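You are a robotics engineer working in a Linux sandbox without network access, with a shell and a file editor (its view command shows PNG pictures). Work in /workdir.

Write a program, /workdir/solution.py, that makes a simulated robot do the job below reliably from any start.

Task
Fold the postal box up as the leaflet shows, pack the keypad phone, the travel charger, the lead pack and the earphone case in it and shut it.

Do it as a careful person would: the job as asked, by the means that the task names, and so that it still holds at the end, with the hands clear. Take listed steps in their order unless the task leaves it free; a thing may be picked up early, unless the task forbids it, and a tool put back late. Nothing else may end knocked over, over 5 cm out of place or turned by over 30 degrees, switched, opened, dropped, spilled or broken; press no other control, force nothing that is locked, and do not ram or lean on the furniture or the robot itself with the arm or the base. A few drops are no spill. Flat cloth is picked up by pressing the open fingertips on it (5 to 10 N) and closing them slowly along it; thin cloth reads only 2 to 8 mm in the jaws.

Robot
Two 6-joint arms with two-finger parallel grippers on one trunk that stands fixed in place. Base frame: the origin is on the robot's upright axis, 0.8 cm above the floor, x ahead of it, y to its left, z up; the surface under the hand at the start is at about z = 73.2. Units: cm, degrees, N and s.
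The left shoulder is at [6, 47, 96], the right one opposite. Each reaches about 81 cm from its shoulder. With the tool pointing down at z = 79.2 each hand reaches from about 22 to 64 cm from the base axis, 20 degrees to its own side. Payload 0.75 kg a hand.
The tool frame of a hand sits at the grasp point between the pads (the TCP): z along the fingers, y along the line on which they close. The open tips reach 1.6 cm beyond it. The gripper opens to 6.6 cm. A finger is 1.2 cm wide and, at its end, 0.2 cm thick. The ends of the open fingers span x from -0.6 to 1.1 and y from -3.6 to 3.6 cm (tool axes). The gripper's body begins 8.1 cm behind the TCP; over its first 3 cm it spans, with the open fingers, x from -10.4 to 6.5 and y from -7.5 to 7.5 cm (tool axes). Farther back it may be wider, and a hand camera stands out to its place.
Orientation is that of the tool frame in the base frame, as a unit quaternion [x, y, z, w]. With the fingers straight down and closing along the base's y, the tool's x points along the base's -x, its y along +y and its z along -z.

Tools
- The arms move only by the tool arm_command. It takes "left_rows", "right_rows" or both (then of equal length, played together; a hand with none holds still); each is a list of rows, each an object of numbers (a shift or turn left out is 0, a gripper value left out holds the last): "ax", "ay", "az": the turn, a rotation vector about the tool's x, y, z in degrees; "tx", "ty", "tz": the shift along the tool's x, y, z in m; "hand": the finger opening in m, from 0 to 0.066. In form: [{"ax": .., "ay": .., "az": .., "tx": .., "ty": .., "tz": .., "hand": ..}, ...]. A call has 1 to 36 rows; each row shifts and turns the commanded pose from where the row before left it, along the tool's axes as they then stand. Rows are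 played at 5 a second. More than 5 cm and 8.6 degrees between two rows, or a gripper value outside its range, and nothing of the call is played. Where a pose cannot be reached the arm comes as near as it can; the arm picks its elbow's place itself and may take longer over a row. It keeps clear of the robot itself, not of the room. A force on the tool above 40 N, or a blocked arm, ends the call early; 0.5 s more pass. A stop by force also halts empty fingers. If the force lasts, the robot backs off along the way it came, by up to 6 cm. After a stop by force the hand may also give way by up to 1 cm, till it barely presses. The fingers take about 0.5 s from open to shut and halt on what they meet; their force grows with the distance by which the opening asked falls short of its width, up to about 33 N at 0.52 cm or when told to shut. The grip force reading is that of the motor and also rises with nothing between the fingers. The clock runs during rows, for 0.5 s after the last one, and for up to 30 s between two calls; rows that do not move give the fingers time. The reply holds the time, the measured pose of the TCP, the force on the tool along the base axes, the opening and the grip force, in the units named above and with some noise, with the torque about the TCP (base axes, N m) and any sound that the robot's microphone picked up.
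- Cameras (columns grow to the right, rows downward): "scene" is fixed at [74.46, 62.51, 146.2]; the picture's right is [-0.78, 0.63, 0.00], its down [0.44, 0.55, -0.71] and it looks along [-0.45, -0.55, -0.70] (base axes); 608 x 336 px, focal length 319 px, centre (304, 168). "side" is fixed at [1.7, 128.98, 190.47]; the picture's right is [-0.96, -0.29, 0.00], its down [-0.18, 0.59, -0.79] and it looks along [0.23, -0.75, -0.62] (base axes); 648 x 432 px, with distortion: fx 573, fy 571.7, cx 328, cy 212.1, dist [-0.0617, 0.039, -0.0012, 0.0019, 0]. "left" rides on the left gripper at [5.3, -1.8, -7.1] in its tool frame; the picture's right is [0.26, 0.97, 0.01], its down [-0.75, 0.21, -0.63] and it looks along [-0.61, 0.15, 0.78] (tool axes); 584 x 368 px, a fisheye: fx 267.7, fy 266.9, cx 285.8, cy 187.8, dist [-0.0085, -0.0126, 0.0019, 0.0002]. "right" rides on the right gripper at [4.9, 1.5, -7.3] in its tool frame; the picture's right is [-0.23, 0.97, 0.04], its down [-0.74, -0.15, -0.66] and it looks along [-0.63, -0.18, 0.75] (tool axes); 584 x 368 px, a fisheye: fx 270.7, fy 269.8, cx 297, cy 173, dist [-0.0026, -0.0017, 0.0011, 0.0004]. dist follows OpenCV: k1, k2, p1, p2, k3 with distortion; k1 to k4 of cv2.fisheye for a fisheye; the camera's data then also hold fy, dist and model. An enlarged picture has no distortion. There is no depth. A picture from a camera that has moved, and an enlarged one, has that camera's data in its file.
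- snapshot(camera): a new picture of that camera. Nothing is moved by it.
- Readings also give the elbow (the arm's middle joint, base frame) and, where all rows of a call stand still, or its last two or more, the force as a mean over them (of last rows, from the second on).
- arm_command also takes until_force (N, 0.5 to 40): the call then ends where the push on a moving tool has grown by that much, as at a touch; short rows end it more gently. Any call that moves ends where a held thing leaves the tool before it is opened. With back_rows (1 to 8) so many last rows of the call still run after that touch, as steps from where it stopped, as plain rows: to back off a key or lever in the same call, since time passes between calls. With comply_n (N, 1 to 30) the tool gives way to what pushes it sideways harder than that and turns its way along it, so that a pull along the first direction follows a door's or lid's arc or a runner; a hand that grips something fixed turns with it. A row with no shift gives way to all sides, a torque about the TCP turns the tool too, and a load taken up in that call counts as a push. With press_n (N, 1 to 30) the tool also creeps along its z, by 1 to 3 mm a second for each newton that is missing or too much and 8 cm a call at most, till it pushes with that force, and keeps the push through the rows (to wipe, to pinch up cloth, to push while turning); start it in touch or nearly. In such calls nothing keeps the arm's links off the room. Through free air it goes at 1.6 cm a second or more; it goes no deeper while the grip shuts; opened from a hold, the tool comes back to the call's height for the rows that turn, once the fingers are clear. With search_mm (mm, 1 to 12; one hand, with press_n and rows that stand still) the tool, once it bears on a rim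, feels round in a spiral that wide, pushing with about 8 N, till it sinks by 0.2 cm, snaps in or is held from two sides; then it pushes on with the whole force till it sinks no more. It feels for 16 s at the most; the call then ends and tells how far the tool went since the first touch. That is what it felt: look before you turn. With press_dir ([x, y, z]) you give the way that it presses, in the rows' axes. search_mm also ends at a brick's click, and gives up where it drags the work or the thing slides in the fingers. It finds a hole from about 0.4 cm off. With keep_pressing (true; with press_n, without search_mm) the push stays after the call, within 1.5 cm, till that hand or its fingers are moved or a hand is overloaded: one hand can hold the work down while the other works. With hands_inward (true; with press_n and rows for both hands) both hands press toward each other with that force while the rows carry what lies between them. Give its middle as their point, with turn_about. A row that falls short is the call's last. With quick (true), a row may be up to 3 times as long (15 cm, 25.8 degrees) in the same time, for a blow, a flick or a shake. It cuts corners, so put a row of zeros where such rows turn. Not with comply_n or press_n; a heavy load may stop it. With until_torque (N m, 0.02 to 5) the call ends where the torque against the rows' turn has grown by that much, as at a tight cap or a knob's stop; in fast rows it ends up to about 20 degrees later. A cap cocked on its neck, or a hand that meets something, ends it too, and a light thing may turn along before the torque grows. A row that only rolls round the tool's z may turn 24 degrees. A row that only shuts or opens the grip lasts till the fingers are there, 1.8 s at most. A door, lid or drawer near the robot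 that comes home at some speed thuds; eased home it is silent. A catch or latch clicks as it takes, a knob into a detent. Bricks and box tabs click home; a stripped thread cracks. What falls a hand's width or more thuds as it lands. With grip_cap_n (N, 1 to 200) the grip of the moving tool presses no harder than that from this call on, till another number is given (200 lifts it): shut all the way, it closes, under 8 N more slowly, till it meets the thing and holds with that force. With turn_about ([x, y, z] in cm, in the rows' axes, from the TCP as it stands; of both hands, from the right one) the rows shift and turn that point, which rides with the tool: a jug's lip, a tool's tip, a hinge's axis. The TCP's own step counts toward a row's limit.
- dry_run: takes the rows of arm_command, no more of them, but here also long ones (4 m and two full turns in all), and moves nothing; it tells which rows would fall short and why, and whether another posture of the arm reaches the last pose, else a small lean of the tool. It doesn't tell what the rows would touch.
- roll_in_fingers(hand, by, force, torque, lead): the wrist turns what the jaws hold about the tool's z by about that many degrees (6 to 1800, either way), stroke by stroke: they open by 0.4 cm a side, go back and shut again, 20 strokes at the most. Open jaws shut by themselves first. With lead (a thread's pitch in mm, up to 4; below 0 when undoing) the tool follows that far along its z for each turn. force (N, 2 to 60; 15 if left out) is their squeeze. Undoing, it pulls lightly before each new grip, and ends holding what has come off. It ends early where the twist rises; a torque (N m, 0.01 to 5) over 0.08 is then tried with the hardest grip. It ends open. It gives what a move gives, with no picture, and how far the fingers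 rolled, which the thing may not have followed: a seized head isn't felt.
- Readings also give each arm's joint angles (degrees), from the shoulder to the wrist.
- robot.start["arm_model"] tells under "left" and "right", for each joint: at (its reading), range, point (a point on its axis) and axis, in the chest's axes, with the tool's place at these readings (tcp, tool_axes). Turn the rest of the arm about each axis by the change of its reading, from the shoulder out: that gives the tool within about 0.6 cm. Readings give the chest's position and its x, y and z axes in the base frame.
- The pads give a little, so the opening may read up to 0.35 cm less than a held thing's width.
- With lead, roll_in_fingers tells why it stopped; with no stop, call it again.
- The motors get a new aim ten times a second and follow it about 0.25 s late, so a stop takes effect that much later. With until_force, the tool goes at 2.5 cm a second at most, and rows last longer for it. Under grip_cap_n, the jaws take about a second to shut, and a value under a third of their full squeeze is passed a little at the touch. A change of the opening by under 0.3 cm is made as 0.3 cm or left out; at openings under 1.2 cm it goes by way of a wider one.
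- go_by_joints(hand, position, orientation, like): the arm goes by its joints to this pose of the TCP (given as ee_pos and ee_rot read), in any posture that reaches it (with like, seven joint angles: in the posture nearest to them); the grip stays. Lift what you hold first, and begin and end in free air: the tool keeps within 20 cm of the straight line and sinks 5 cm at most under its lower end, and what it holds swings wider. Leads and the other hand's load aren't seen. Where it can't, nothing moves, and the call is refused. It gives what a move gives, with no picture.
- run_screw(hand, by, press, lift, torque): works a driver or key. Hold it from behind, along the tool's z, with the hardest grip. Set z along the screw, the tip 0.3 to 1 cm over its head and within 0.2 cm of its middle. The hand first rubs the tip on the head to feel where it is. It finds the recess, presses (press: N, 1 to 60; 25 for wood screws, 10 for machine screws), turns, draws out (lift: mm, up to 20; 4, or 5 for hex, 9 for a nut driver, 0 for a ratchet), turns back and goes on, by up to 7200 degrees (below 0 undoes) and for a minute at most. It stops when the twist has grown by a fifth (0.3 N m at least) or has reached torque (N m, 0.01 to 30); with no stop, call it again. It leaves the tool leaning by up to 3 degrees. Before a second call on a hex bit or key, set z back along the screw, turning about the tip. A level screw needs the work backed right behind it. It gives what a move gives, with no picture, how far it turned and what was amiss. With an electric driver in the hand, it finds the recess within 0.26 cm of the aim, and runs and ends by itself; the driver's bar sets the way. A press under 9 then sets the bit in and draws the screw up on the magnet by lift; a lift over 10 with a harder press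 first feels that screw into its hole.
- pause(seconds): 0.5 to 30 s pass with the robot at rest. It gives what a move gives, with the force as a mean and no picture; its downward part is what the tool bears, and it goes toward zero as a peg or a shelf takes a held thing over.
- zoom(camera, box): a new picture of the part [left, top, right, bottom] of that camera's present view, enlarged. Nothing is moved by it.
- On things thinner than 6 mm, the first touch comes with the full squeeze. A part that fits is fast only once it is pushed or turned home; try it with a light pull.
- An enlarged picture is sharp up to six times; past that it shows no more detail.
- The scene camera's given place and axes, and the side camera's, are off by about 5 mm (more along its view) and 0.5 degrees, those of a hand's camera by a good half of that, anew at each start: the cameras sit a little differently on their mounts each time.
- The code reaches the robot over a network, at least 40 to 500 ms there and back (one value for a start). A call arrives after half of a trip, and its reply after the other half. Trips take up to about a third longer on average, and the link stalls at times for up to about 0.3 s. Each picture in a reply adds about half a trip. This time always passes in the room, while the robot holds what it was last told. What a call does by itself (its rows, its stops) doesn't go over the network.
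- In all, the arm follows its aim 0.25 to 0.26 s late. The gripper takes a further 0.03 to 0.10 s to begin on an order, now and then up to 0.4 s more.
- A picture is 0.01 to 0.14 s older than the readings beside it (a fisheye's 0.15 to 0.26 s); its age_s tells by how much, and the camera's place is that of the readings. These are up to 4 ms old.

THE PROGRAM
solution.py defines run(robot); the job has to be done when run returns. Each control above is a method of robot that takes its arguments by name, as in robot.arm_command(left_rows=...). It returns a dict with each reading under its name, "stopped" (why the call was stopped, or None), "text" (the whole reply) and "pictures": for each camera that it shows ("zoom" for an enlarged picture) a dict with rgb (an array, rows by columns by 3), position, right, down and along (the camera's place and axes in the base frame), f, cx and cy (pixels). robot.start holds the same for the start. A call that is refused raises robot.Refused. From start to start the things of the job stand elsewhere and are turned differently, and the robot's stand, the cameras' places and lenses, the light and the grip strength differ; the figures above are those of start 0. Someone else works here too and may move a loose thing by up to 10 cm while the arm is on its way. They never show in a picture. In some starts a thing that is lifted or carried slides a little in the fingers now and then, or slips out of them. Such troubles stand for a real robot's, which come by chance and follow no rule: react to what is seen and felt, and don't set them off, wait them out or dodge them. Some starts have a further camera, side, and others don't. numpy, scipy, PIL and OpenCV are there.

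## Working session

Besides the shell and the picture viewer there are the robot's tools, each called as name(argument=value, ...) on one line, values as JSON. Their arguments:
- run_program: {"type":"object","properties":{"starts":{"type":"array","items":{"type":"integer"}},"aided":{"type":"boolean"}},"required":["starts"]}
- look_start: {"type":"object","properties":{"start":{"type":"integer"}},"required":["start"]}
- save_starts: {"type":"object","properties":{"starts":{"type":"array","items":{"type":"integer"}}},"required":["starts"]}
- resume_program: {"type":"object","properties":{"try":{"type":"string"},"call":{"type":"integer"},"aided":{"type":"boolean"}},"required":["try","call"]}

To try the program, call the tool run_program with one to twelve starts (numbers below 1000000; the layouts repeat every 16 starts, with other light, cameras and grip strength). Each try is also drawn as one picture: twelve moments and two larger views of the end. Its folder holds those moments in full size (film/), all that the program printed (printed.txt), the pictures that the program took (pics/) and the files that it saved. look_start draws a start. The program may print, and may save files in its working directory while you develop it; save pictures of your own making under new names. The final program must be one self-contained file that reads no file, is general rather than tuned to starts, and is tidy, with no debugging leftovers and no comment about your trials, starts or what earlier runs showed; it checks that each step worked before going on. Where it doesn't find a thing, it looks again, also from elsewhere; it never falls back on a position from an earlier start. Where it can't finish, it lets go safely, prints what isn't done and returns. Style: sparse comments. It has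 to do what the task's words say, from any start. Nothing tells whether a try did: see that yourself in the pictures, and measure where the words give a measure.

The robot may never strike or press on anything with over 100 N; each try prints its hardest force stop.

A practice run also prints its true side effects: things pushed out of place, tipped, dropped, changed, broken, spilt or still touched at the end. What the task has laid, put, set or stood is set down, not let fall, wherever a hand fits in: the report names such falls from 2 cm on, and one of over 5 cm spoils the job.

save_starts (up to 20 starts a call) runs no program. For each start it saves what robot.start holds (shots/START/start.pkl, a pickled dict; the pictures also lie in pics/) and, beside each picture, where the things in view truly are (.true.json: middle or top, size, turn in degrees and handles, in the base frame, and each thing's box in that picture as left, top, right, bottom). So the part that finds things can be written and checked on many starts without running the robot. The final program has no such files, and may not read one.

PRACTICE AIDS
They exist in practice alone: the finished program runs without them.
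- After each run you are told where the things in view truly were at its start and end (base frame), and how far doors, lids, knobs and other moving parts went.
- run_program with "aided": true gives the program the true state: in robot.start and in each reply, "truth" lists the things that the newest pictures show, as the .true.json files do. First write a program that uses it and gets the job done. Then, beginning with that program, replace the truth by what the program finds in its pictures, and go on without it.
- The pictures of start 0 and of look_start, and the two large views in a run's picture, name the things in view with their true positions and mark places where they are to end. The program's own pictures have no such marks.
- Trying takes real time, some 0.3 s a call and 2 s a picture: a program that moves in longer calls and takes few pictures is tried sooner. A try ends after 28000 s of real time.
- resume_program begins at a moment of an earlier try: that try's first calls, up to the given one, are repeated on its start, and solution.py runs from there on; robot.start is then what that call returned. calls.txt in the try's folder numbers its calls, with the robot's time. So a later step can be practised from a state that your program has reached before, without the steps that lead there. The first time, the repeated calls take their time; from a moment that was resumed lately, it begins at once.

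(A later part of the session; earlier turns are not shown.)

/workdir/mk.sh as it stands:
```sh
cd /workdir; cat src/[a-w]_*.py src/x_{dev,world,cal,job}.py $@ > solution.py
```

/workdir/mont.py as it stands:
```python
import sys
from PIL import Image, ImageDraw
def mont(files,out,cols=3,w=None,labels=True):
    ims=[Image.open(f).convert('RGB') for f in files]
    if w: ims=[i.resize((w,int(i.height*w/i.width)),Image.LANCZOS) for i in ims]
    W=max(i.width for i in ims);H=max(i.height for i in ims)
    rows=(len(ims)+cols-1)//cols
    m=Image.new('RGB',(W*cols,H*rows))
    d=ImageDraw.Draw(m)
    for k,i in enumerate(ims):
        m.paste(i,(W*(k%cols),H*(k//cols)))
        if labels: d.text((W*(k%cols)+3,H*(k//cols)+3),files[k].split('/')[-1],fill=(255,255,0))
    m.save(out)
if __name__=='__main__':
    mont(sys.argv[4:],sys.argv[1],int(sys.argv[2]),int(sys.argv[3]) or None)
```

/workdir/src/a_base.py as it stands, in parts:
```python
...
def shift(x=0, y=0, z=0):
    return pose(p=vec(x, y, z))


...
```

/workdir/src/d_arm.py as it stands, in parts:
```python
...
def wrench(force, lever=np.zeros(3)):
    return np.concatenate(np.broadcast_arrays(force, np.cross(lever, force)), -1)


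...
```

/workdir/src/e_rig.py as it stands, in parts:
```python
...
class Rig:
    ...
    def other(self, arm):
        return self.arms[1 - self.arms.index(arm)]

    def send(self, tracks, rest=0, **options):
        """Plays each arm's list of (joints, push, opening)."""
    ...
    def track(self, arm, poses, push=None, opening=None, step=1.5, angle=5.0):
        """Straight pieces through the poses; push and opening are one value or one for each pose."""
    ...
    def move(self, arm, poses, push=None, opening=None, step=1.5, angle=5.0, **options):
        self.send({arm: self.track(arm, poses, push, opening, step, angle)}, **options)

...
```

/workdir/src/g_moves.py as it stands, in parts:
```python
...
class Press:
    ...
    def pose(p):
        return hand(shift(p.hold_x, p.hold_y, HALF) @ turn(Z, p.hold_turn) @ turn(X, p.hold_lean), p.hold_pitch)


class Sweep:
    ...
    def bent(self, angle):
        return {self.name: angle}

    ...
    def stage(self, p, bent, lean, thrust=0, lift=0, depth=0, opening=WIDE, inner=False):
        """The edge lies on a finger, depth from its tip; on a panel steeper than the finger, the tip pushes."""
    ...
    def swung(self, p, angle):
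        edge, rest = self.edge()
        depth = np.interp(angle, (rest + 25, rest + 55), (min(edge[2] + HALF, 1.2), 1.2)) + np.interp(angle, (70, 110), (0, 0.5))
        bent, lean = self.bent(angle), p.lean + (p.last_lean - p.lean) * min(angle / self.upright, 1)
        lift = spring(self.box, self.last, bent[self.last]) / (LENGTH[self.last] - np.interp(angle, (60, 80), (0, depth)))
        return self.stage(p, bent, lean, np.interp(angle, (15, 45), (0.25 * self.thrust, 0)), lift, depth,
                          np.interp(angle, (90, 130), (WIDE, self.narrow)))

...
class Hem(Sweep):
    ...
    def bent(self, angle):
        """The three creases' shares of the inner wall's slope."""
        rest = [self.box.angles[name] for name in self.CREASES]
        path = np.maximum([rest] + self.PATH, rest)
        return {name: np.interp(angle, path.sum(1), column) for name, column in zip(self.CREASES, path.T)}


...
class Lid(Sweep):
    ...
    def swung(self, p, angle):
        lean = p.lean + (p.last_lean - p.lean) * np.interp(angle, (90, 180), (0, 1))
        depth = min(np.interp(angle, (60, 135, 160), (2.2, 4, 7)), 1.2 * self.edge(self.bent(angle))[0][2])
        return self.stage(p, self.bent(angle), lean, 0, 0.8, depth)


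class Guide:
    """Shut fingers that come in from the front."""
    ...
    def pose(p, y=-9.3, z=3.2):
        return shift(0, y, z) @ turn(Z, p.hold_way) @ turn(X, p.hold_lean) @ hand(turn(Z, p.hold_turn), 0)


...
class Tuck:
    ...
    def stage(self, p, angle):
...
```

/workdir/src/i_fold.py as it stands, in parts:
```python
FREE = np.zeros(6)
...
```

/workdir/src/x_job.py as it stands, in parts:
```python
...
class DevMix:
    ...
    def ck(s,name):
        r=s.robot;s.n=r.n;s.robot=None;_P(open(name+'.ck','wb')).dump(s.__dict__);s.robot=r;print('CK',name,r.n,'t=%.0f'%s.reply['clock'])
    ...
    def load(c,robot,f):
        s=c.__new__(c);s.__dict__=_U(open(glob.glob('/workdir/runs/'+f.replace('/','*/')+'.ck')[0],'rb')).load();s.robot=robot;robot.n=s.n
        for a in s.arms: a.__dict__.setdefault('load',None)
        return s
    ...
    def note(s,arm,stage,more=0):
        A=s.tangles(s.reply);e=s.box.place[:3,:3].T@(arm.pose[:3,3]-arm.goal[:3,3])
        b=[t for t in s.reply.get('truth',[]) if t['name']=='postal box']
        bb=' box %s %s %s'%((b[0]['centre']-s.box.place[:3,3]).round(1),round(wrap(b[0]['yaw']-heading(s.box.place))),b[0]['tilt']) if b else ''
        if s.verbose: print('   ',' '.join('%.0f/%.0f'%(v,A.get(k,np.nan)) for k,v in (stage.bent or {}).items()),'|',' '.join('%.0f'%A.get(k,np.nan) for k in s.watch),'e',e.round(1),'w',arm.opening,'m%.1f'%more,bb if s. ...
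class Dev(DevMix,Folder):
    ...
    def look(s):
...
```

```bash
cd /workdir && cat runs/065*/dev.txt; cat runs/065*/printed.txt; python mont.py /tmp/o.png 3 500 $(ls runs/065*/pics/*.png | tail -6)
```

```text
 plan Sweep flap along=-1.0 pitch=-11.0 lean=-30.2 last_lean=-10.5 spin=180.0 hx=2.5 hy=19.0 hturn=-14.7 hlean=17.8 hpitch=24.2 fault=0.0 score=0.2 right
  look [ 44.4  14.4 176.7] wing+=91 flap=52 back ear+=85 wing-=99 back ear-=84 side+=91 side-=90 inner=95
  look [ 44.4  14.4 176.7] back ear+=85 flap=73 wing+=91 wing-=99 back ear-=84 side+=91 side-=90 rim=84
 plan Lid back along=1.1 pitch=12.0 lean=-45.0 last_lean=-34.1 spin=180.0 hx=2.4 hy=0.2 hturn=-84.6 hlean=6.7 hpitch=28.6 fault=0.0 score=0.2 right
  look [ 44.4  14.5 176.7] inner=95 front=89 rim=84 flap=73 side+=91 front ear+=90 back ear+=85 side-=90 back ear-=84
  look [ 44.3  14.6 176.5] flap=73 inner=95 front=89 rim=84 side+=90 front ear+=90 back ear+=85 back=10 wing+=91
  look [ 44.3  14.3 176.3] rim=84 flap=73 inner=95 front=89 front ear+=90 side+=90 lid=10 side-=90 back ear+=86 wing+=91
CK b 588 t=1019
 plan Shut back along=0.0 pitch=11.2 lean=-60.1 spin=180.0 hway=0.3 hturn=1.2 hlean=45.2 fault=0.0 score=0.0 right
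  look [ 44.3  14.7 176.3] rim=84 front=89 inner=95 flap=73 front ear+=90 lid=10 side+=90 side-=90 wing+=91 wing-=99
    49/nan 10/10 | nan 73 91 99 e [-0.   0.2 -0.3] w 0.0 m0.0  box [-0.  0.  0.] 0 0 
    69/nan 10/14 | nan 73 91 99 e [-0.1  0.1  0.2] w 0.0 m0.5  box [-0.   0.3  0. ] 0 0 
    88/82 10/17 | 82 73 91 99 e [0.1 0.1 0. ] w 0.99 m0.7  box [-0.   0.3  0. ] 0 0 
    90/90 27/24 | 90 nan 91 99 e [ 0.   0.1 -0. ] w 3.46 m0.8  box [-0.   0.4  0. ] 0 0 
    90/90 46/42 | 90 nan 91 99 e [-0.1 -0.   0.3] w 6.03 m1.0  box [-0.   0.4  0. ] 0 0 
    90/90 65/61 | 90 73 nan 99 e [-0.1  0.1  0.2] w 6.56 m1.3  box [-0.   0.4  0. ] 0 0 
    90/90 65/63 | 90 73 nan 99 e [-0.   0.1 -0. ] w 6.56 m1.7  box [-0.   0.4  0. ] 0 0 
  look [ 44.3  15.1 176. ] rim=84 front=89 inner=95 back=90 lid=63 flap=73 front ear+=90 back ear-=90 back ear+=90 wing-=99
CK c 607 t=1052
    90/90 65/64 | 90 73 nan 99 e [-0.2  0.2 -0.1] w 6.53 m0.0  box [0.1 0.3 0. ] 0 0 
    63/64 73/73 | 90 73 nan 99 e [0.  0.3 0.1] w 0.0 m0.0  box [0.1 0.3 0. ] 0 0 
    90/90 65/65 | 90 81 nan 99 e [-0.1 -0.   0. ] w 6.52 m0.0  box [0.2 0.3 0. ] 0 0 
    63/65 87/81 | 90 81 nan 99 e [-0.1  0.3  0.2] w 0.0 m0.0  box [0.2 0.3 0. ] 0 0 
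    90/89 65/65 | 89 98 nan 99 e [-0.1 -0.   0. ] w 6.52 m0.0  box [0.2 0.3 0. ] 0 0 
    63/65 101/98 | 89 98 nan 99 e [-0.2  0.2  0.5] w 0.0 m0.0  box [0.2 0.3 0. ] 0 0 
    90/90 65/64 | 90 126 nan 99 e [-0.1 -0.2  0.1] w 6.54 m0.0  box [0.2 0.4 0. ] -1 0 
    63/64 115/126 | 90 126 nan 99 e [-0.3  0.3  0.7] w 0.0 m0.0  box [0.2 0.4 0. ] -1 0 
  look [ 44.5  15.5 175.5] flap=126 back=90 lid=64 rim=84 inner=95 back ear+=90 front=89 back ear-=90 front ear+=90 wing-=99
    90/90 68/67 | 90 109 nan 99 e [-0.1  0.   0.1] w 6.54 m0.0  box [0.1 0.1 0. ] 1 0 
    70/67 114/109 | 90 109 nan 99 e [-0.2  0.2  0.4] w 0.0 m0.0  box [0.1 0.1 0. ] 1 0 
    90/89 73/74 | 89 107 nan 99 e [-0.3  0.1  0. ] w 6.52 m0.0  box [0.3 0.2 0. ] 1 0 
    75/74 112/107 | 89 107 nan 99 e [-0.2  0.1  0.4] w 0.0 m0.0  box [0.3 0.2 0. ] 1 0 
    90/90 77/76 | 90 106 nan 99 e [-0.3 -0.   0. ] w 6.52 m0.0  box [0.3 0.2 0. ] 1 0 
    79/76 106/106 | 90 106 nan 99 e [-0.2  0.2  0.4] w 0.0 m0.0  box [0.3 0.2 0. ] 1 0 
    90/89 80/81 | 89 102 nan 99 e [-0.4  0.   0. ] w 6.25 m0.0  box [0.4 0.2 0. ] 1 0 
    82/81 100/102 | 89 102 nan 99 e [-0.2  0.3  0.3] w 0.0 m0.0  box [0.4 0.2 0. ] 1 0 
  look [ 44.9  15.7 175.7] rim=84 flap=102 inner=95 front=89 back=89 lid=81 front ear+=90 back ear+=90 back ear-=90 wing-=99
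CK d 620 t=1068
Traceback (most recent call last):
  File "solution.py", line 1191, in main
    J.send({a:J.track(a,P@mv.swung(p,174).pose,wrench(-2*Z),mv.swung(p,174).opening),h:J.track(h,P@Guide.pose(p,-9,6),FREE)});J.note(a,mv.swung(p,174))
    ~~~~~~^^^^^^^^^^^^^^^^^^^^^^^^^^^^^^^^^^^^^^^^^^^^^^^^^^^^^^^^^^^^^^^^^^^^^^^^^^^^^^^^^^^^^^^^^^^^^^^^^^^^^^^^^^^^^^^^^^^
  File "solution.py", line 517, in send
    raise Failed('a move ended early: ' + trouble)
<run_path>.Failed: a move ended early: right hand out of reach, approached as far as the arm can: row 2 (row 2: joint 2 at its end (1 is at the shoulder); short by 0.9 cm and 0.0 degrees)
```

View /tmp/o.png

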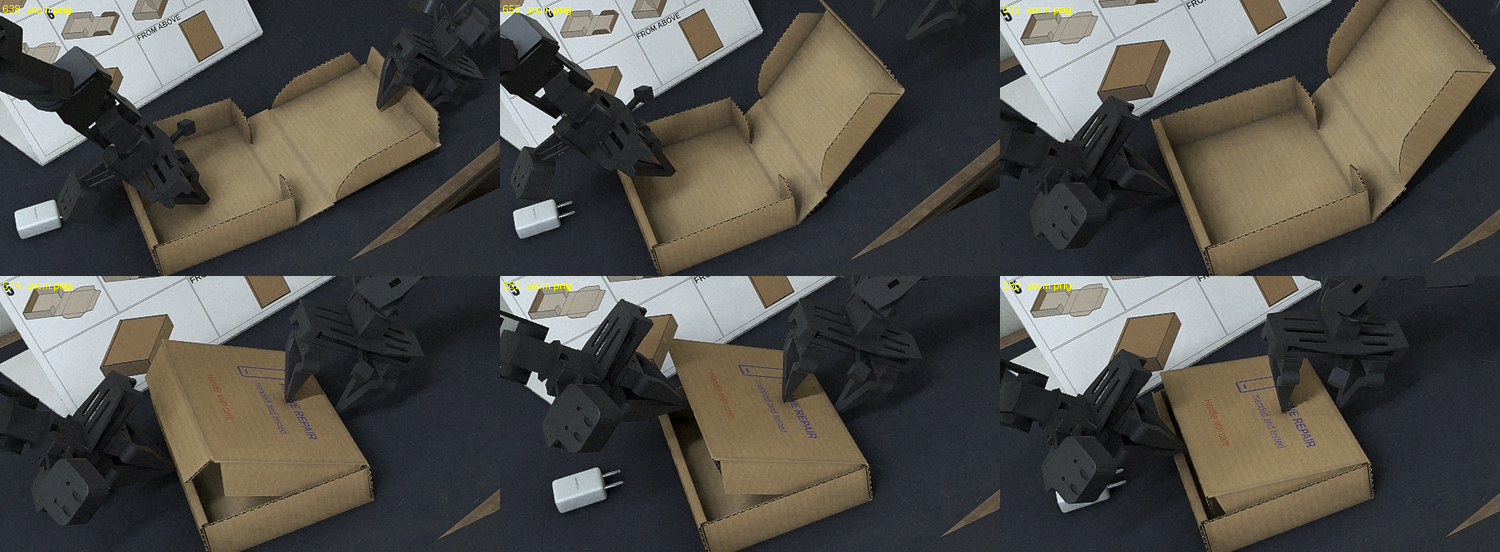

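```bash
cd /workdir && cat > /tmp/m.py <<'E'
def main(robot):
    J=Dev.load(robot,'065/d');p=J.p;mv=J.mv;a=p.arm;h=J.other(a);P=J.box.place
    def st(t,f): return mv.stage(p,mv.bent(t),-34,0,f,16.31-5.85,6.2,True)
    def go(t,f,hp,hf):
        s=st(t,f);J.send({a:J.track(a,P@s.pose,wrench(P[:3,:3]@s.push,P[:3,:3]@(s.point-s.pose[:3,3])),s.opening,step=.4),h:J.track(h,P@Guide.pose(p,*hp),wrench(-hf*Z),step=.4)});J.note(a,s)
    go(172,1.5,(-8.3,5.0),2)
    for t,f in ((175,2),(178,3),(181,3),(183,4)): go(t,f,(-8.3,5.0),3)
    J.look();J.ck('a')
    for t in (181,178,174,170,160,150): go(t,0,(-8.3,5.0),3)
    J.look()
    J.move(a,shift(z=10)@a.goal,FREE);J.note(h,mv.swung(p,180))
    J.move(h,shift(z=[0,10])@h.goal,FREE,step=.7);J.look();robot.pause(seconds=20);J.look()
E
bash mk.sh /tmp/m.py
```

```text
(no output)
```

resume_program(try="065_start6", call=620, aided=true)

```text
start 6: the program ran to its end; ended at 1108 s after 18 calls; force stops 0; side effects: none; picture: runs/066_start6/film.png
truly, at the start (base frame, cm): postal box middle [42.6, 4.8, 75.0], turned -170.0 degrees; keypad phone middle [28.9, 32.0, 75.7], turned 128.0 degrees; postal box inside top [42.6, 4.6, 75.1], turned -170.0 degrees; travel charger middle [50.0, 32.9, 75.8], turned 174.0 degrees; lead pack middle [46.4, -41.3, 75.8], turned -123.0 degrees; earphone case middle [38.7, -36.0, 75.8], turned -59.0 degrees; postal box right front ear middle [27.2, 13.6, 75.0], turned to -0.0 degrees (shut 90.0, open 0.0); postal box right lid wing middle [33.9, -19.1, 75.0], turned to 0.0 degrees (shut 90.0, open 0.0); postal box right side middle [29.1, 2.5, 75.0], turned to 0.0 degrees (shut 90.0, open 0.0); postal box right back ear middle [31.0, -8.4, 75.0], turned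 to 0.0 degrees (shut 90.0, open 0.0); postal box front wall middle [40.7, 15.7, 75.0], turned to -0.0 degrees (shut 90.0, open 0.0); postal box wall top middle [40.2, 18.5, 75.0], turned to -0.0 degrees (shut 90.0, open 0.0); postal box lid middle [46.2, -16.6, 75.0], turned to 0.0 degrees (shut 90.0, open 0.0); postal box inner wall middle [39.7, 21.2, 75.0], turned to -0.0 degrees (shut 90.0, open 0.0); postal box back wall middle [44.4, -6.2, 75.0], turned to -0.0 degrees (shut 90.0, open 0.0); postal box lid flap middle [48.0, -26.6, 75.0], turned to 0.0 degrees (shut 90.0, open 0.0)
truly, at the end (base frame, cm): postal box middle [45.3, 16.3, 75.0], turned 176.0 degrees; keypad phone middle [28.9, 32.0, 75.7], turned 128.0 degrees; postal box inside top [45.2, 16.1, 75.1], turned 176.0 degrees; travel charger middle [50.0, 32.9, 75.8], turned 174.0 degrees; lead pack middle [46.4, -41.3, 75.8], turned -123.0 degrees; earphone case middle [34.9, -39.3, 75.8], turned -60.0 degrees; postal box wall top middle [45.8, 24.6, 79.9], turned to 86.3 degrees (shut 90.0, open 0.0); postal box lid flap middle [45.7, 23.8, 77.7], turned to 86.7 degrees (shut 90.0, open 0.0); postal box inner wall middle [45.8, 24.2, 77.5], turned to 92.8 degrees (shut 90.0, open 0.0); postal box front wall middle [45.8, 24.9, 77.4], turned to 89.4 degrees (shut 90.0, open 0.0); postal box back wall middle [44.7, 7.5, 77.4], turned to 87.5 degrees (shut 90.0, open 0.0); postal box lid middle [45.2, 15.6, 79.8], turned to 93.0 degrees (shut 90.0, open 0.0); postal box right front ear middle [37.6, 25.1, 77.4], turned to 89.6 degrees (shut 90.0, open 0.0); postal box left back ear middle [53.1, 7.4, 77.5], turned to 89.4 degrees (shut 90.0, open 0.0); postal box right back ear middle [36.3,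 8.5, 77.4], turned to 89.4 degrees (shut 90.0, open 0.0); postal box right lid wing middle [34.6, 16.6, 77.9], turned to 91.1 degrees (shut 90.0, open 0.0)
truly, parts that move: postal box right front ear turns from 90 (shut) to 0 (open) degrees: -0 at the start, -0 to 89.6 on the way, 89.6 at the end; postal box right lid wing turns from 90 (shut) to 0 (open) degrees: 0 at the start, 0 to 91.2 on the way, 91.1 at the end; postal box right side turns from 90 (shut) to 0 (open) degrees: 0 at the start, 0 to 91.4 on the way, 90.2 at the end; postal box right back ear turns from 90 (shut) to 0 (open) degrees: 0 at the start, 0 to 90.1 on the way, 89.4 at the end; postal box front wall turns from 90 (shut) to 0 (open) degrees: -0 at the start, -0 to 89.4 on the way, 89.4 at the end; postal box wall top turns from 90 (shut) to 0 (open) degrees: -0 at the start, -0 to 86.3 on the way, 86.3 at the end; postal box lid turns from 90 (shut) to 0 (open) degrees: 0 at the start, -0.4 to 93.2 on the way, 93 at the end; postal box inner wall turns from 90 (shut) to 0 (open) degrees: -0 at the start, -0 to 94.9 on the way, 92.8 at the end
```

```bash
cd /workdir && cat runs/066*/dev.txt; cat runs/066*/printed.txt; python mont.py /tmp/o.png 4 450 $(ls runs/066*/pics/*.png | tail -6)
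```

```text
    90/90 82/82 | 90 96 nan 99 e [-0.5  0.3 -0.1] w 6.26 m0.0  box [0.3 0.5 0. ] 0 0 
    90/90 85/82 | 90 95 nan 99 e [-0.6  0.3  0.2] w 6.26 m0.0  box [0.3 0.6 0. ] 0 0 
    90/90 88/86 | 90 93 nan 99 e [-0.6  0.3  0.2] w 6.26 m0.0  box [0.3 0.6 0. ] 0 0 
    90/89 91/91 | 89 89 nan 99 e [-0.6  0.3  0.1] w 6.26 m0.0  box [0.3 0.6 0. ] 0 0 
    90/89 93/93 | 89 87 nan 99 e [-0.6  0.4  0.1] w 6.25 m0.0  box [0.4 0.6 0. ] 0 0 
  look [ 45.3  16.3 176.4] rim=86 back=89 front=89 inner=93 flap=87 lid=93 front ear+=90 back ear-=90 back ear+=90 wing-=99
CK a 626 t=1073
    88/89 93/93 | 89 87 nan 99 e [-0.6  0.2 -0.1] w 6.25 m0.0  box [0. 0. 0.] 0 0 
    85/89 93/93 | 89 87 nan 99 e [-0.6  0.2 -0.4] w 6.23 m0.0  box [0. 0. 0.] 0 0 
    81/88 93/93 | 88 87 nan 99 e [-0.5  0.3 -0.6] w 6.21 m0.0  box [0. 0. 0.] 0 0 
    77/88 93/93 | 88 87 nan 99 e [-0.4  0.4 -0.8] w 6.21 m0.0  box [0. 0. 0.] 0 0 
    67/88 93/93 | 88 87 91 nan e [-0.4  0.4 -0.7] w 6.21 m0.0  box [0. 0. 0.] 0 0 
    57/88 93/93 | 88 87 91 nan e [-0.4  0.3 -0.7] w 6.21 m0.0  box [0. 0. 0.] 0 0 
  look [ 45.3  16.3 176.4] rim=86 front=89 flap=87 inner=93 back=88 front ear+=90 back ear+=89 back ear-=89 lid=93 wing+=91
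    87/88 93/93 | 88 87 91 99 e [ 0.1  0.2 -0.1] w 0.0 m0.0  box [0. 0. 0.] 0 0 
  look [ 45.3  16.3 176.4] rim=86 flap=87 inner=93 front=89 back=88 lid=93 front ear+=90 back ear-=89 back ear+=89 wing+=91
  look [ 45.3  16.3 176.4] rim=86 flap=87 inner=93 front=89 back=88 lid=93 front ear+=90 back ear-=89 back ear+=89 wing+=91
```

View /tmp/o.png

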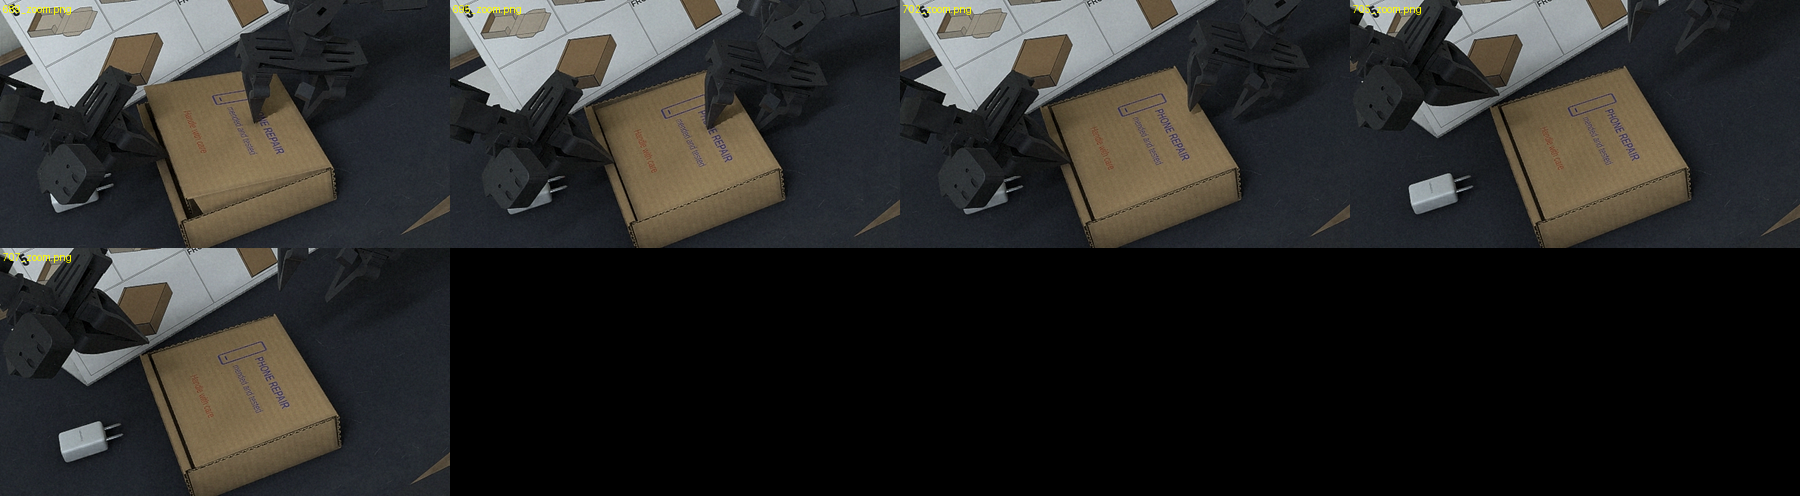

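```bash
cd /workdir && cp /tmp/m.py old/shut_tail.py && cat old/cal.py old/cal5.py old/ortho.py; ls old; for r in runs/00*; do echo $r $(ls $r/pics 2>/dev/null| wc -l); done; du -sh runs; df -h . | tail -1
```

```text
for f in ('a_base','b_kin','c_box','x_dev','x_m'): exec(open(f'src/{f}.py').read())
import json,sys
from scipy.spatial import cKDTree
def fmask(V,T,op,grow=14):
    m=np.zeros((V.h,V.w),np.uint8)
    for s in (1,-1):
        F=finger_shape(s,op)
        F=np.vstack([F[:-4]+t*(F[4:]-F[:-4]) for t in (0,.25,.5,.75,1)])
        cv2.fillConvexPoly(m,cv2.convexHull(V.pixels(apply(T,F)).astype(np.int32)),1)
    m|=(V.rgb.max(-1)<4).astype(np.uint8)
    return cv2.dilate(m,cv2.getStructuringElement(cv2.MORPH_ELLIPSE,(2*grow+1,)*2))>0
def fit(V,T,op,B):
    bad=fmask(V,T,op)
    im=cv2.GaussianBlur(V.rgb.astype(np.float32),(0,0),0.8)
    F=im[...,0]-0.5*im[...,2]
    ch=(im[...,0]-im[...,2])/(im.sum(-1)+30)
    sel=EDGES[3]=='cut'
    P=EDGES[1][sel].copy();W=EDGES[2][sel];O=np.cross(W,Z)
    C=inv(B)@V.T
    for R in (45,35,25,15,8,4,3):
        P[:,2]=np.where(((C[:3,3]-P)*O).sum(1)>0,0.0,HALF)
        u=V.pixels(P,C);t=V.pixels(P+0.1*W,C)-u;t/=np.linalg.norm(t,axis=1)[:,None]
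        n=np.c_[t[:,1],-t[:,0]];n*=np.sign(((V.pixels(P+0.1*O,C)-u)*n).sum(1))[:,None]
        s=np.arange(-R-4,R+4.1,0.5)
        q=u[:,None]+s[None,:,None]*n[:,None]
        co=[q[...,1],q[...,0]]
        f=map_coordinates(F,co,order=1);c=map_coordinates(ch,co,order=1);b=map_coordinates(bad.astype(float),co,order=1,cval=1)
        g=(f[:,6:-10]-f[:,10:-6])*(b[:,:-16]+b[:,16:]<0.1)*(c[:,:-16]>0.07)*(f[:,16:]<0.6*f[:,:-16])
        k=np.clip(g.argmax(1),1,g.shape[1]-2);i=np.arange(len(k))
        ok=(g[i,k]>12)&(g[i,k-1]>0)&(g[i,k+1]>0)
        d=s[k+8]+0.5*np.clip(0.5*(g[i,k-1]-g[i,k+1])/np.minimum(g[i,k-1]-2*g[i,k]+g[i,k+1],-1e-6),-1,1)
        tgt=u+n*d[:,None]
        def res(x): return ((V.pixels(P[ok],C@twist(x))-tgt[ok])*n[ok]).sum(1)
        if ok.sum()<20: return None
        r=least_squares(res,np.zeros(6),loss='cauchy',f_scale=max(R/8,0.5),x_scale=[1,1,1,.05,.05,.05])
        C=C@twist(r.x)
    return B@C,(np.abs(r.fun)<1).sum(),np.median(np.abs(r.fun)),r.jac.T@r.jac,u,bad
if __name__=='__main__':
  out=[];ims=[]
  for d in sys.argv[1:]:
    L=pickle.load(open(d+'/log.pkl','rb'))
    b=json.load(open('boxposes.json'))[str(int(d.split('start')[1])%16)];B=pose(rot(Z,np.degrees(b[3])),b[:3])
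    for n,k,r in L:
        if 'left_ee_pos' in r: last=r
        if n=='snapshot':
            s=k['camera'];V=View(r['pictures'][s]);T=Tof(last,s)
            o=fit(V,T,last[s+'_grip_width'],B)
            if o is None: continue
            C,cnt,med,H,u,bad=o
            E=inv(T)@C@inv(V.T)@T
            q=np.array(last[s+'_joint angles'])[[0,1,3,4,5,6]]
            if len(out)%3==0:print(s[0],cnt,round(med,2),q.round(0),(T@E)[:3,3]-T[:3,3],np.degrees(rotvec(E[:3,:3])).round(1),(inv(T)@V.T)[:3,3])
            out.append(dict(run=d,side=s,q=q,T=T,V=V.T,C=C,H=H,cnt=cnt,med=med,r={k:v for k,v in last.items() if k not in('pictures','text','truth')}))
            im=V.rgb.copy();im[bad]//=2
            for p in u: cv2.circle(im,tuple(np.round(p).astype(int)),1,(0,255,0),-1)
            ims.append(im)
  pickle.dump(out,open('/tmp/cal.pkl','wb'))
  cv2.imwrite('/tmp/a.png',np.vstack([np.hstack(ims[i*21:i*21+21:7]) for i in range(2)])[...,::-1])
for f in ('a_base','b_kin','c_box','d_arm','x_dev','x_m2'): exec(open(f'src/{f}.py').read())
O=pickle.load(open('/tmp/cal.pkl','rb'));out={}
for run in sorted({o['run'] for o in O}):
  st=pickle.load(open(run+'/log.pkl','rb'))[0][2]
  for s in SIDES:
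    a=Arm(st,s);D=[o for o in O if o['run']==run and o['side']==s and o['cnt']>70]
    for o in D:
        o['q']=a.kin.inverse(o['T'],o['q']);o['L']=np.linalg.cholesky(np.linalg.inv(np.linalg.inv(o['H'])*0.4**2+np.diag([.02**2]*3+[.0005**2]*3))).T
    sg=np.r_[[.4]*3,[.006]*3,.7,.7,.7,2,2,2,[.35]*3,[.005]*3]
    r=least_squares(lambda x:np.concatenate([o['L']@np.r_[(E:=inv(o['C'])@a.camera_pose(o['q'],x*sg))[:3,3],rotvec(E[:3,:3])] for o in D]+[x]),np.zeros(18),loss='soft_l1',f_scale=2)
    out[int(run.split('start')[1]),s]=[round(float(v),5) for v in r.x*sg]
open('/tmp/calv.py','w').write('CAL='+repr(out)+'\nBP='+open('boxposes.json').read()+'\n')
for f in ('a_base','b_kin','c_box','x_dev'): exec(open(f'src/{f}.py').read())
import json
from geo import truth
BP=json.load(open('boxposes.json'))
ims=[]
k=3.4
xs=np.arange(90,5,-1/k);ys=np.arange(65,-65,-1/k)
G=np.stack(np.meshgrid(xs,ys,indexing='ij'),-1)
px=lambda p:(int((65-p[1])*k),int((90-p[0])*k))
names=set()
for s in range(16):
    d=pickle.load(open(f'shots/{s}/start.pkl','rb'));b=BP[str(s)]
    V=View(d['pictures']['scene'])
    im=V.sample(np.concatenate([G,np.full(G.shape[:2]+(1,),b[2])],-1))
    im=np.clip(im*1.6,0,255).astype(np.uint8)
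    cv2.line(im,px((17,65)),px((17,-65)),(255,0,0),1)
    for y in (47,-47): cv2.circle(im,px((6,y)),int(60*k),(0,255,255),1)
    for n,t in truth(s).items():
        if not n.startswith('postal'):
            names.add(n)
            c=apply(pose(rot(Z,t['yaw']),t['centre']),np.array([(1,1,0),(1,-1,0),(-1,-1,0),(-1,1,0)])*t['size']/2)
            cv2.polylines(im,[np.array([px(p) for p in c])],True,(255,0,255),1)
    cv2.putText(im,str(s),(5,20),0,.7,(255,255,0),2)
    ims.append(im)
print(names)
cv2.imwrite('/tmp/a.png',np.vstack([np.hstack(ims[i*4:i*4+4]) for i in range(4)])[...,::-1])
cal.py
cal2.py
cal3.py
cal4.py
cal5.py
calv.py
e1.py
e10.py
e11.py
e12.py
e13.py
e2.py
e3.py
e4.py
e5.py
e6.py
e7.py
e8.py
e9.py
g_moves_lever.py
i_fold_lever.py
kp.py
lib1.py
ortho.py
r.py
shut_tail.py
src1
t.py
x_m.py
x_m2.py
runs/002_start0 26
runs/003_start6 30
runs/005_start6 38
runs/006_start12 96
runs/006_start6 132
runs/007_start12 18
runs/008_start12 16
runs/009_start12 10
909M	runs
/dev/vda        252G  2.5G   79G   3% /
```

View /tmp/a.png

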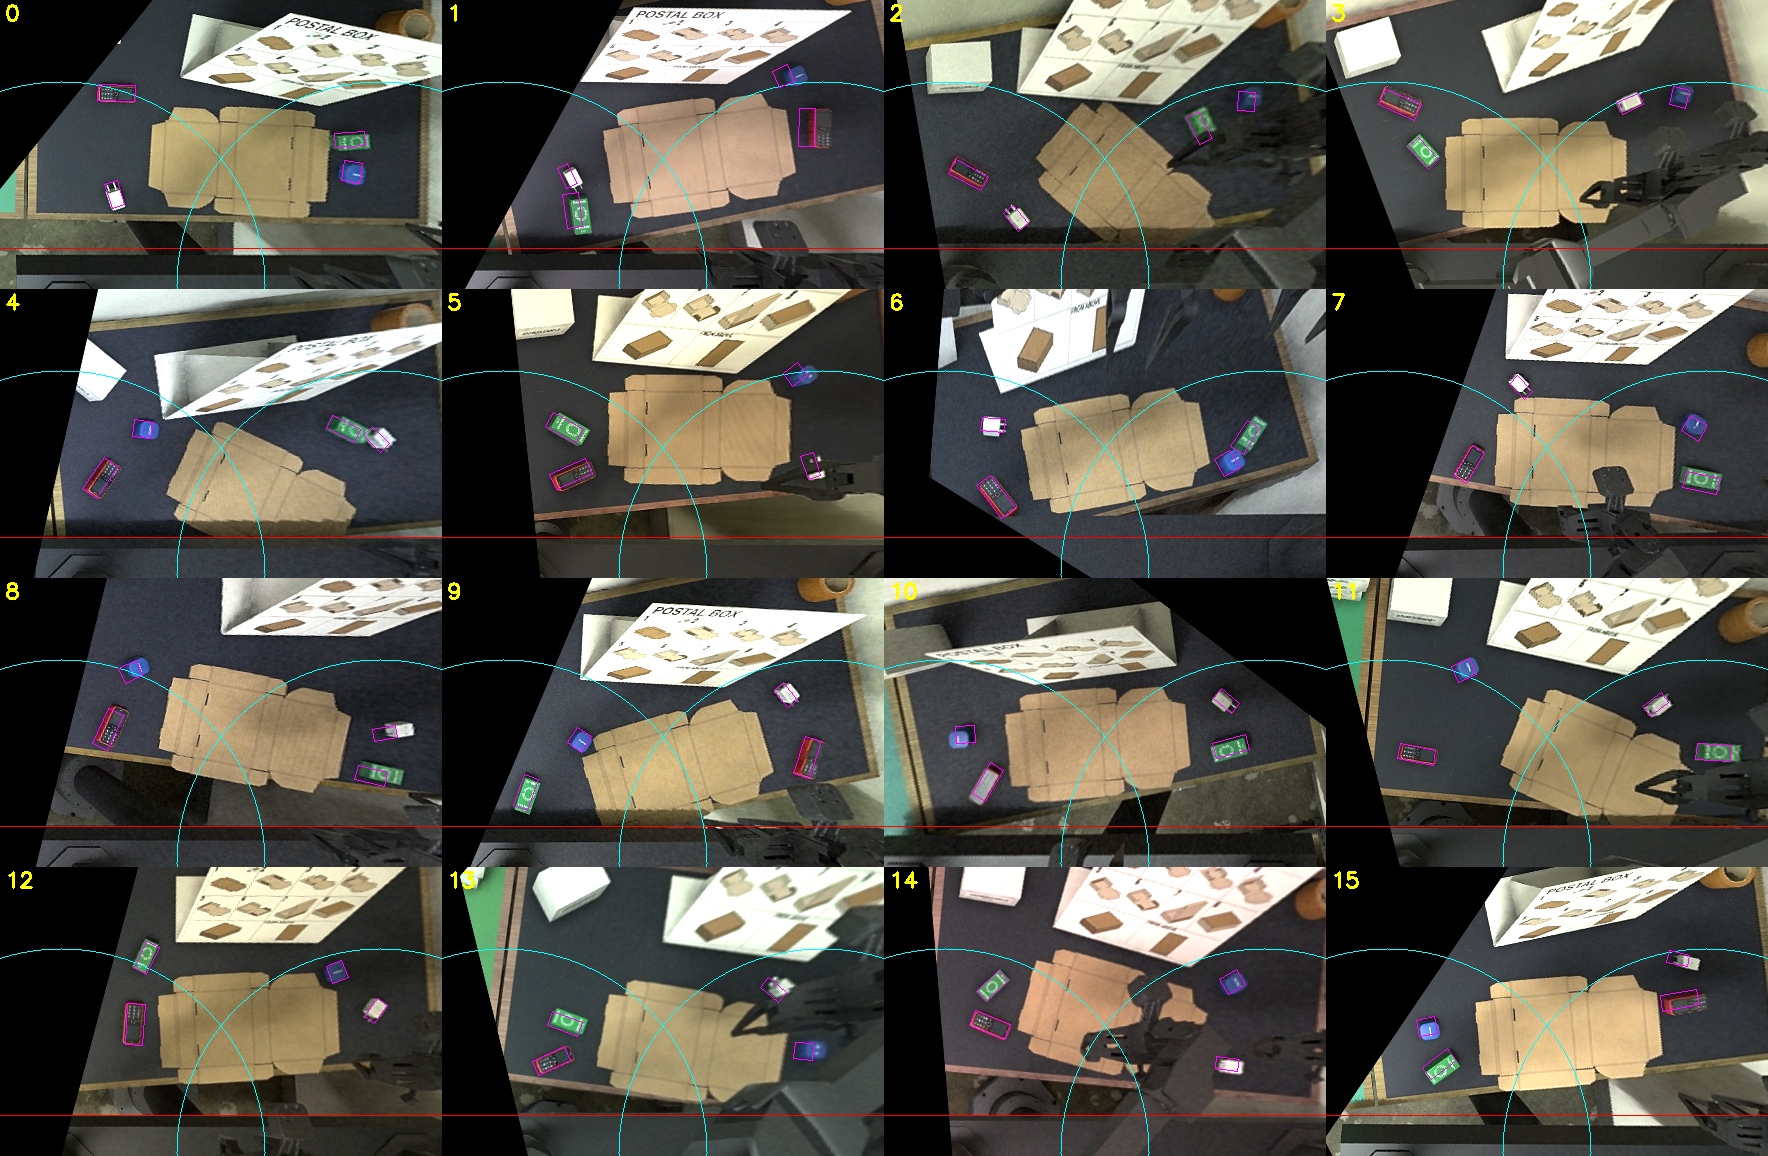

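```bash
cd /workdir && sed -n '/^def run/,$p' runs/006_start6/solution.py | head -50; python - <<'E'
import json,glob,pickle,numpy as np
S=set();
for f in glob.glob('shots/*/pics/000_scene.true.json'):
    T=json.load(open(f));T=T if isinstance(T,list) else T['things']
    for t in T:
        if t['name']=='postal box': S.add(tuple(t['size']))
print(S)
for s in list(range(16))+[16,32,48]:
    d=pickle.load(open(f'shots/{s}/start.pkl','rb'))
    print(s,np.round(d['left_ee_pos']),np.round(d['right_ee_pos']),{k:(np.round(v['position']).astype(int).tolist(),int(v['f']),v['rgb'].shape[:2]) if k in('scene','side') else (int(v['f']),v['rgb'].shape[:2],v.get('model')) for k,v in d['pictures'].items() if k!='right'})
E
python mont.py /tmp/o.png 4 470 $(ls runs/006_start6/pics/*.png | awk 'NR%6==1') $(ls runs/006_start12/pics/*.png | awk 'NR%10==1')
```

```text
def run(robot):
    robot=Rec(robot); m=M(robot)
    rng=np.random.default_rng(1)
    try:
        park={'left':pose(aim(0,10),[38,47,100]),'right':pose(aim(0,10),[38,-47,100])}
        for s in SIDES: m.joint(s,park[s],quiet=True)
        c=robot.start['pictures']['side']['position']
        if abs(c[0]-45.24)<0.1:
            p=np.array([43,13,95.]);v=unit(p-c)
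            z=np.array([0.6,0.63,-0.49]);z=unit(z-v*(v@z))
            for roll,h in ((-135,6.6),(-90,6.6),(-45,6.6),(0,6.6),(0,0),(45,0),(90,0),(160,3)):
                T=pose(np.array([v,np.cross(z,v),z]).T@rot(Z,roll),p)
                if not m.ok('right',T): print('skip',roll);continue
                m.joint('right',T,hand=h,hold=2,quiet=True)
                V=View(robot.start['pictures']['side']);u=V.pixels(p-3*z)
                robot.zoom(camera='side',box=[int(u[0]-54),int(u[1]-36),int(u[0]+54),int(u[1]+36)])
                if roll in(-90,0) and h>1:
                    u=V.pixels(p-10*z);robot.zoom(camera='side',box=[int(u[0]-135),int(u[1]-90),int(u[0]+135),int(u[1]+90)])
                robot.snapshot(camera='right')
            m.joint('right',park['right'],hand=6.6,quiet=True)
        for s,sg in (('left',1),('right',-1)):
            n=0
            while n<22:
                p=np.array([rng.uniform(32,52),sg*rng.uniform(-10,18),rng.uniform(87,97)])
                T=pose(aim(-sg*rng.uniform(20,100),rng.uniform(0,65),rng.uniform(-170,170)),p)
                if not m.ok(s,T):continue
                look=T[:3,:3]@np.array([-0.62,0,0.78])
                if look[2]>-0.55: continue
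                n+=1
                m.joint(s,T,hold=2,quiet=True)
                robot.snapshot(camera=s)
            m.joint(s,park[s],quiet=True)
    finally:
        robot.save()
{(22.3, 17.3, 0.3)}
0 [ 35.   6. 102.] [ 39. -25.  96.] {'scene': ([74, 63, 146], 319, (336, 608)), 'left': (267, (368, 584), 'fisheye'), 'side': ([2, 129, 190], 573, (432, 648))}
1 [ 34.   9. 100.] [ 32. -14. 102.] {'scene': ([69, 58, 156], 415, (336, 608)), 'left': (279, (368, 584), 'fisheye'), 'side': ([-6, 105, 207], 556, (432, 648))}
2 [ 32.  15. 105.] [ 31. -16. 105.] {'scene': ([19, 75, 150], 314, (336, 608)), 'left': (252, (368, 584), 'fisheye'), 'side': ([-29, 92, 223], 584, (432, 648))}
3 [ 26.  12. 107.] [ 34. -11. 100.] {'scene': ([14, 85, 187], 424, (336, 608)), 'left': (273, (368, 584), 'fisheye'), 'side': ([-62, 50, 216], 578, (432, 648))}
4 [ 28.   7. 105.] [ 36. -21. 101.] {'scene': ([51, 106, 157], 461, (336, 608)), 'left': (266, (368, 584), 'fisheye'), 'side': ([-107, 196, 232], 584, (432, 648))}
5 [ 33.  13. 105.] [ 36. -21. 103.] {'scene': ([30, 74, 140], 358, (336, 608)), 'left': (279, (368, 584), 'fisheye'), 'side': ([68, -58, 164], 361, (432, 648))}
6 [ 27.  10. 106.] [ 31. -16. 106.] {'scene': ([-28, 32, 144], 461, (336, 608)), 'left': (263, (368, 584), 'fisheye'), 'side': ([45, 59, 159], 421, (432, 648))}
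7 [35.  5. 98.] [ 43. -31. 105.] {'scene': ([63, 43, 158], 348, (336, 608)), 'left': (250, (368, 584), 'fisheye'), 'side': ([7, 67, 181], 573, (432, 648))}
8 [ 33.  12. 104.] [ 38. -18.  99.] {'scene': ([72, 97, 164], 461, (336, 608)), 'left': (292, (368, 584), 'fisheye'), 'side': ([-49, 147, 215], 584, (432, 648))}
9 [ 34.  11. 104.] [ 31. -16. 106.] {'scene': ([61, 65, 154], 384, (336, 608)), 'left': (268, (368, 584), 'fisheye'), 'side': ([-15, 112, 207], 578, (432, 648))}
10 [ 32.  16. 103.] [ 33. -12.  98.] {'scene': ([87, -43, 156], 351, (336, 608)), 'left': (243, (368, 584), 'fisheye'), 'side': ([18, -59, 156], 395, (432, 648))}
11 [ 28.   8. 107.] [ 36. -20. 104.] {'scene': ([26, 68, 154], 309, (336, 608)), 'left': (255, (368, 584), 'fisheye'), 'side': ([16, 125, 201], 584, (432, 648))}
12 [ 27.  11. 107.] [ 39. -22.  98.] {'scene': ([56, 41, 161], 306, (336, 608)), 'left': (271, (368, 584), 'fisheye'), 'side': ([-8, 73, 220], 573, (432, 648))}
13 [ 34.  11. 103.] [ 36. -20. 102.] {'scene': ([19, 67, 146], 309, (336, 608)), 'left': (263, (368, 584), 'fisheye'), 'side': ([6, 109, 209], 567, (432, 648))}
14 [ 37.  20. 104.] [ 37. -19. 100.] {'scene': ([37, 59, 163], 308, (336, 608)), 'left': (277, (368, 584), 'fisheye'), 'side': ([75, 101, 221], 590, (432, 648))}
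15 [ 32.  15. 107.] [ 39. -16.  97.] {'scene': ([77, 55, 153], 383, (336, 608)), 'left': (273, (368, 584), 'fisheye'), 'side': ([36, -38, 175], 353, (432, 648))}
16 [35.  7. 99.] [ 35. -29. 104.] {'scene': ([70, 70, 138], 326, (336, 608)), 'left': (286, (368, 584), 'fisheye'), 'side': ([9, 73, 138], 491, (432, 648))}
32 [34.  9. 99.] [ 42. -28.  98.] {'scene': ([-26, -48, 144], 461, (336, 608)), 'left': (278, (368, 584), 'fisheye'), 'side': ([17, 77, 136], 578, (432, 648))}
48 [ 35.   6. 102.] [ 40. -25. 100.] {'scene': ([77, -43, 165], 350, (336, 608)), 'left': (292, (368, 584), 'fisheye'), 'side': ([-4, 92, 225], 573, (432, 648))}
```

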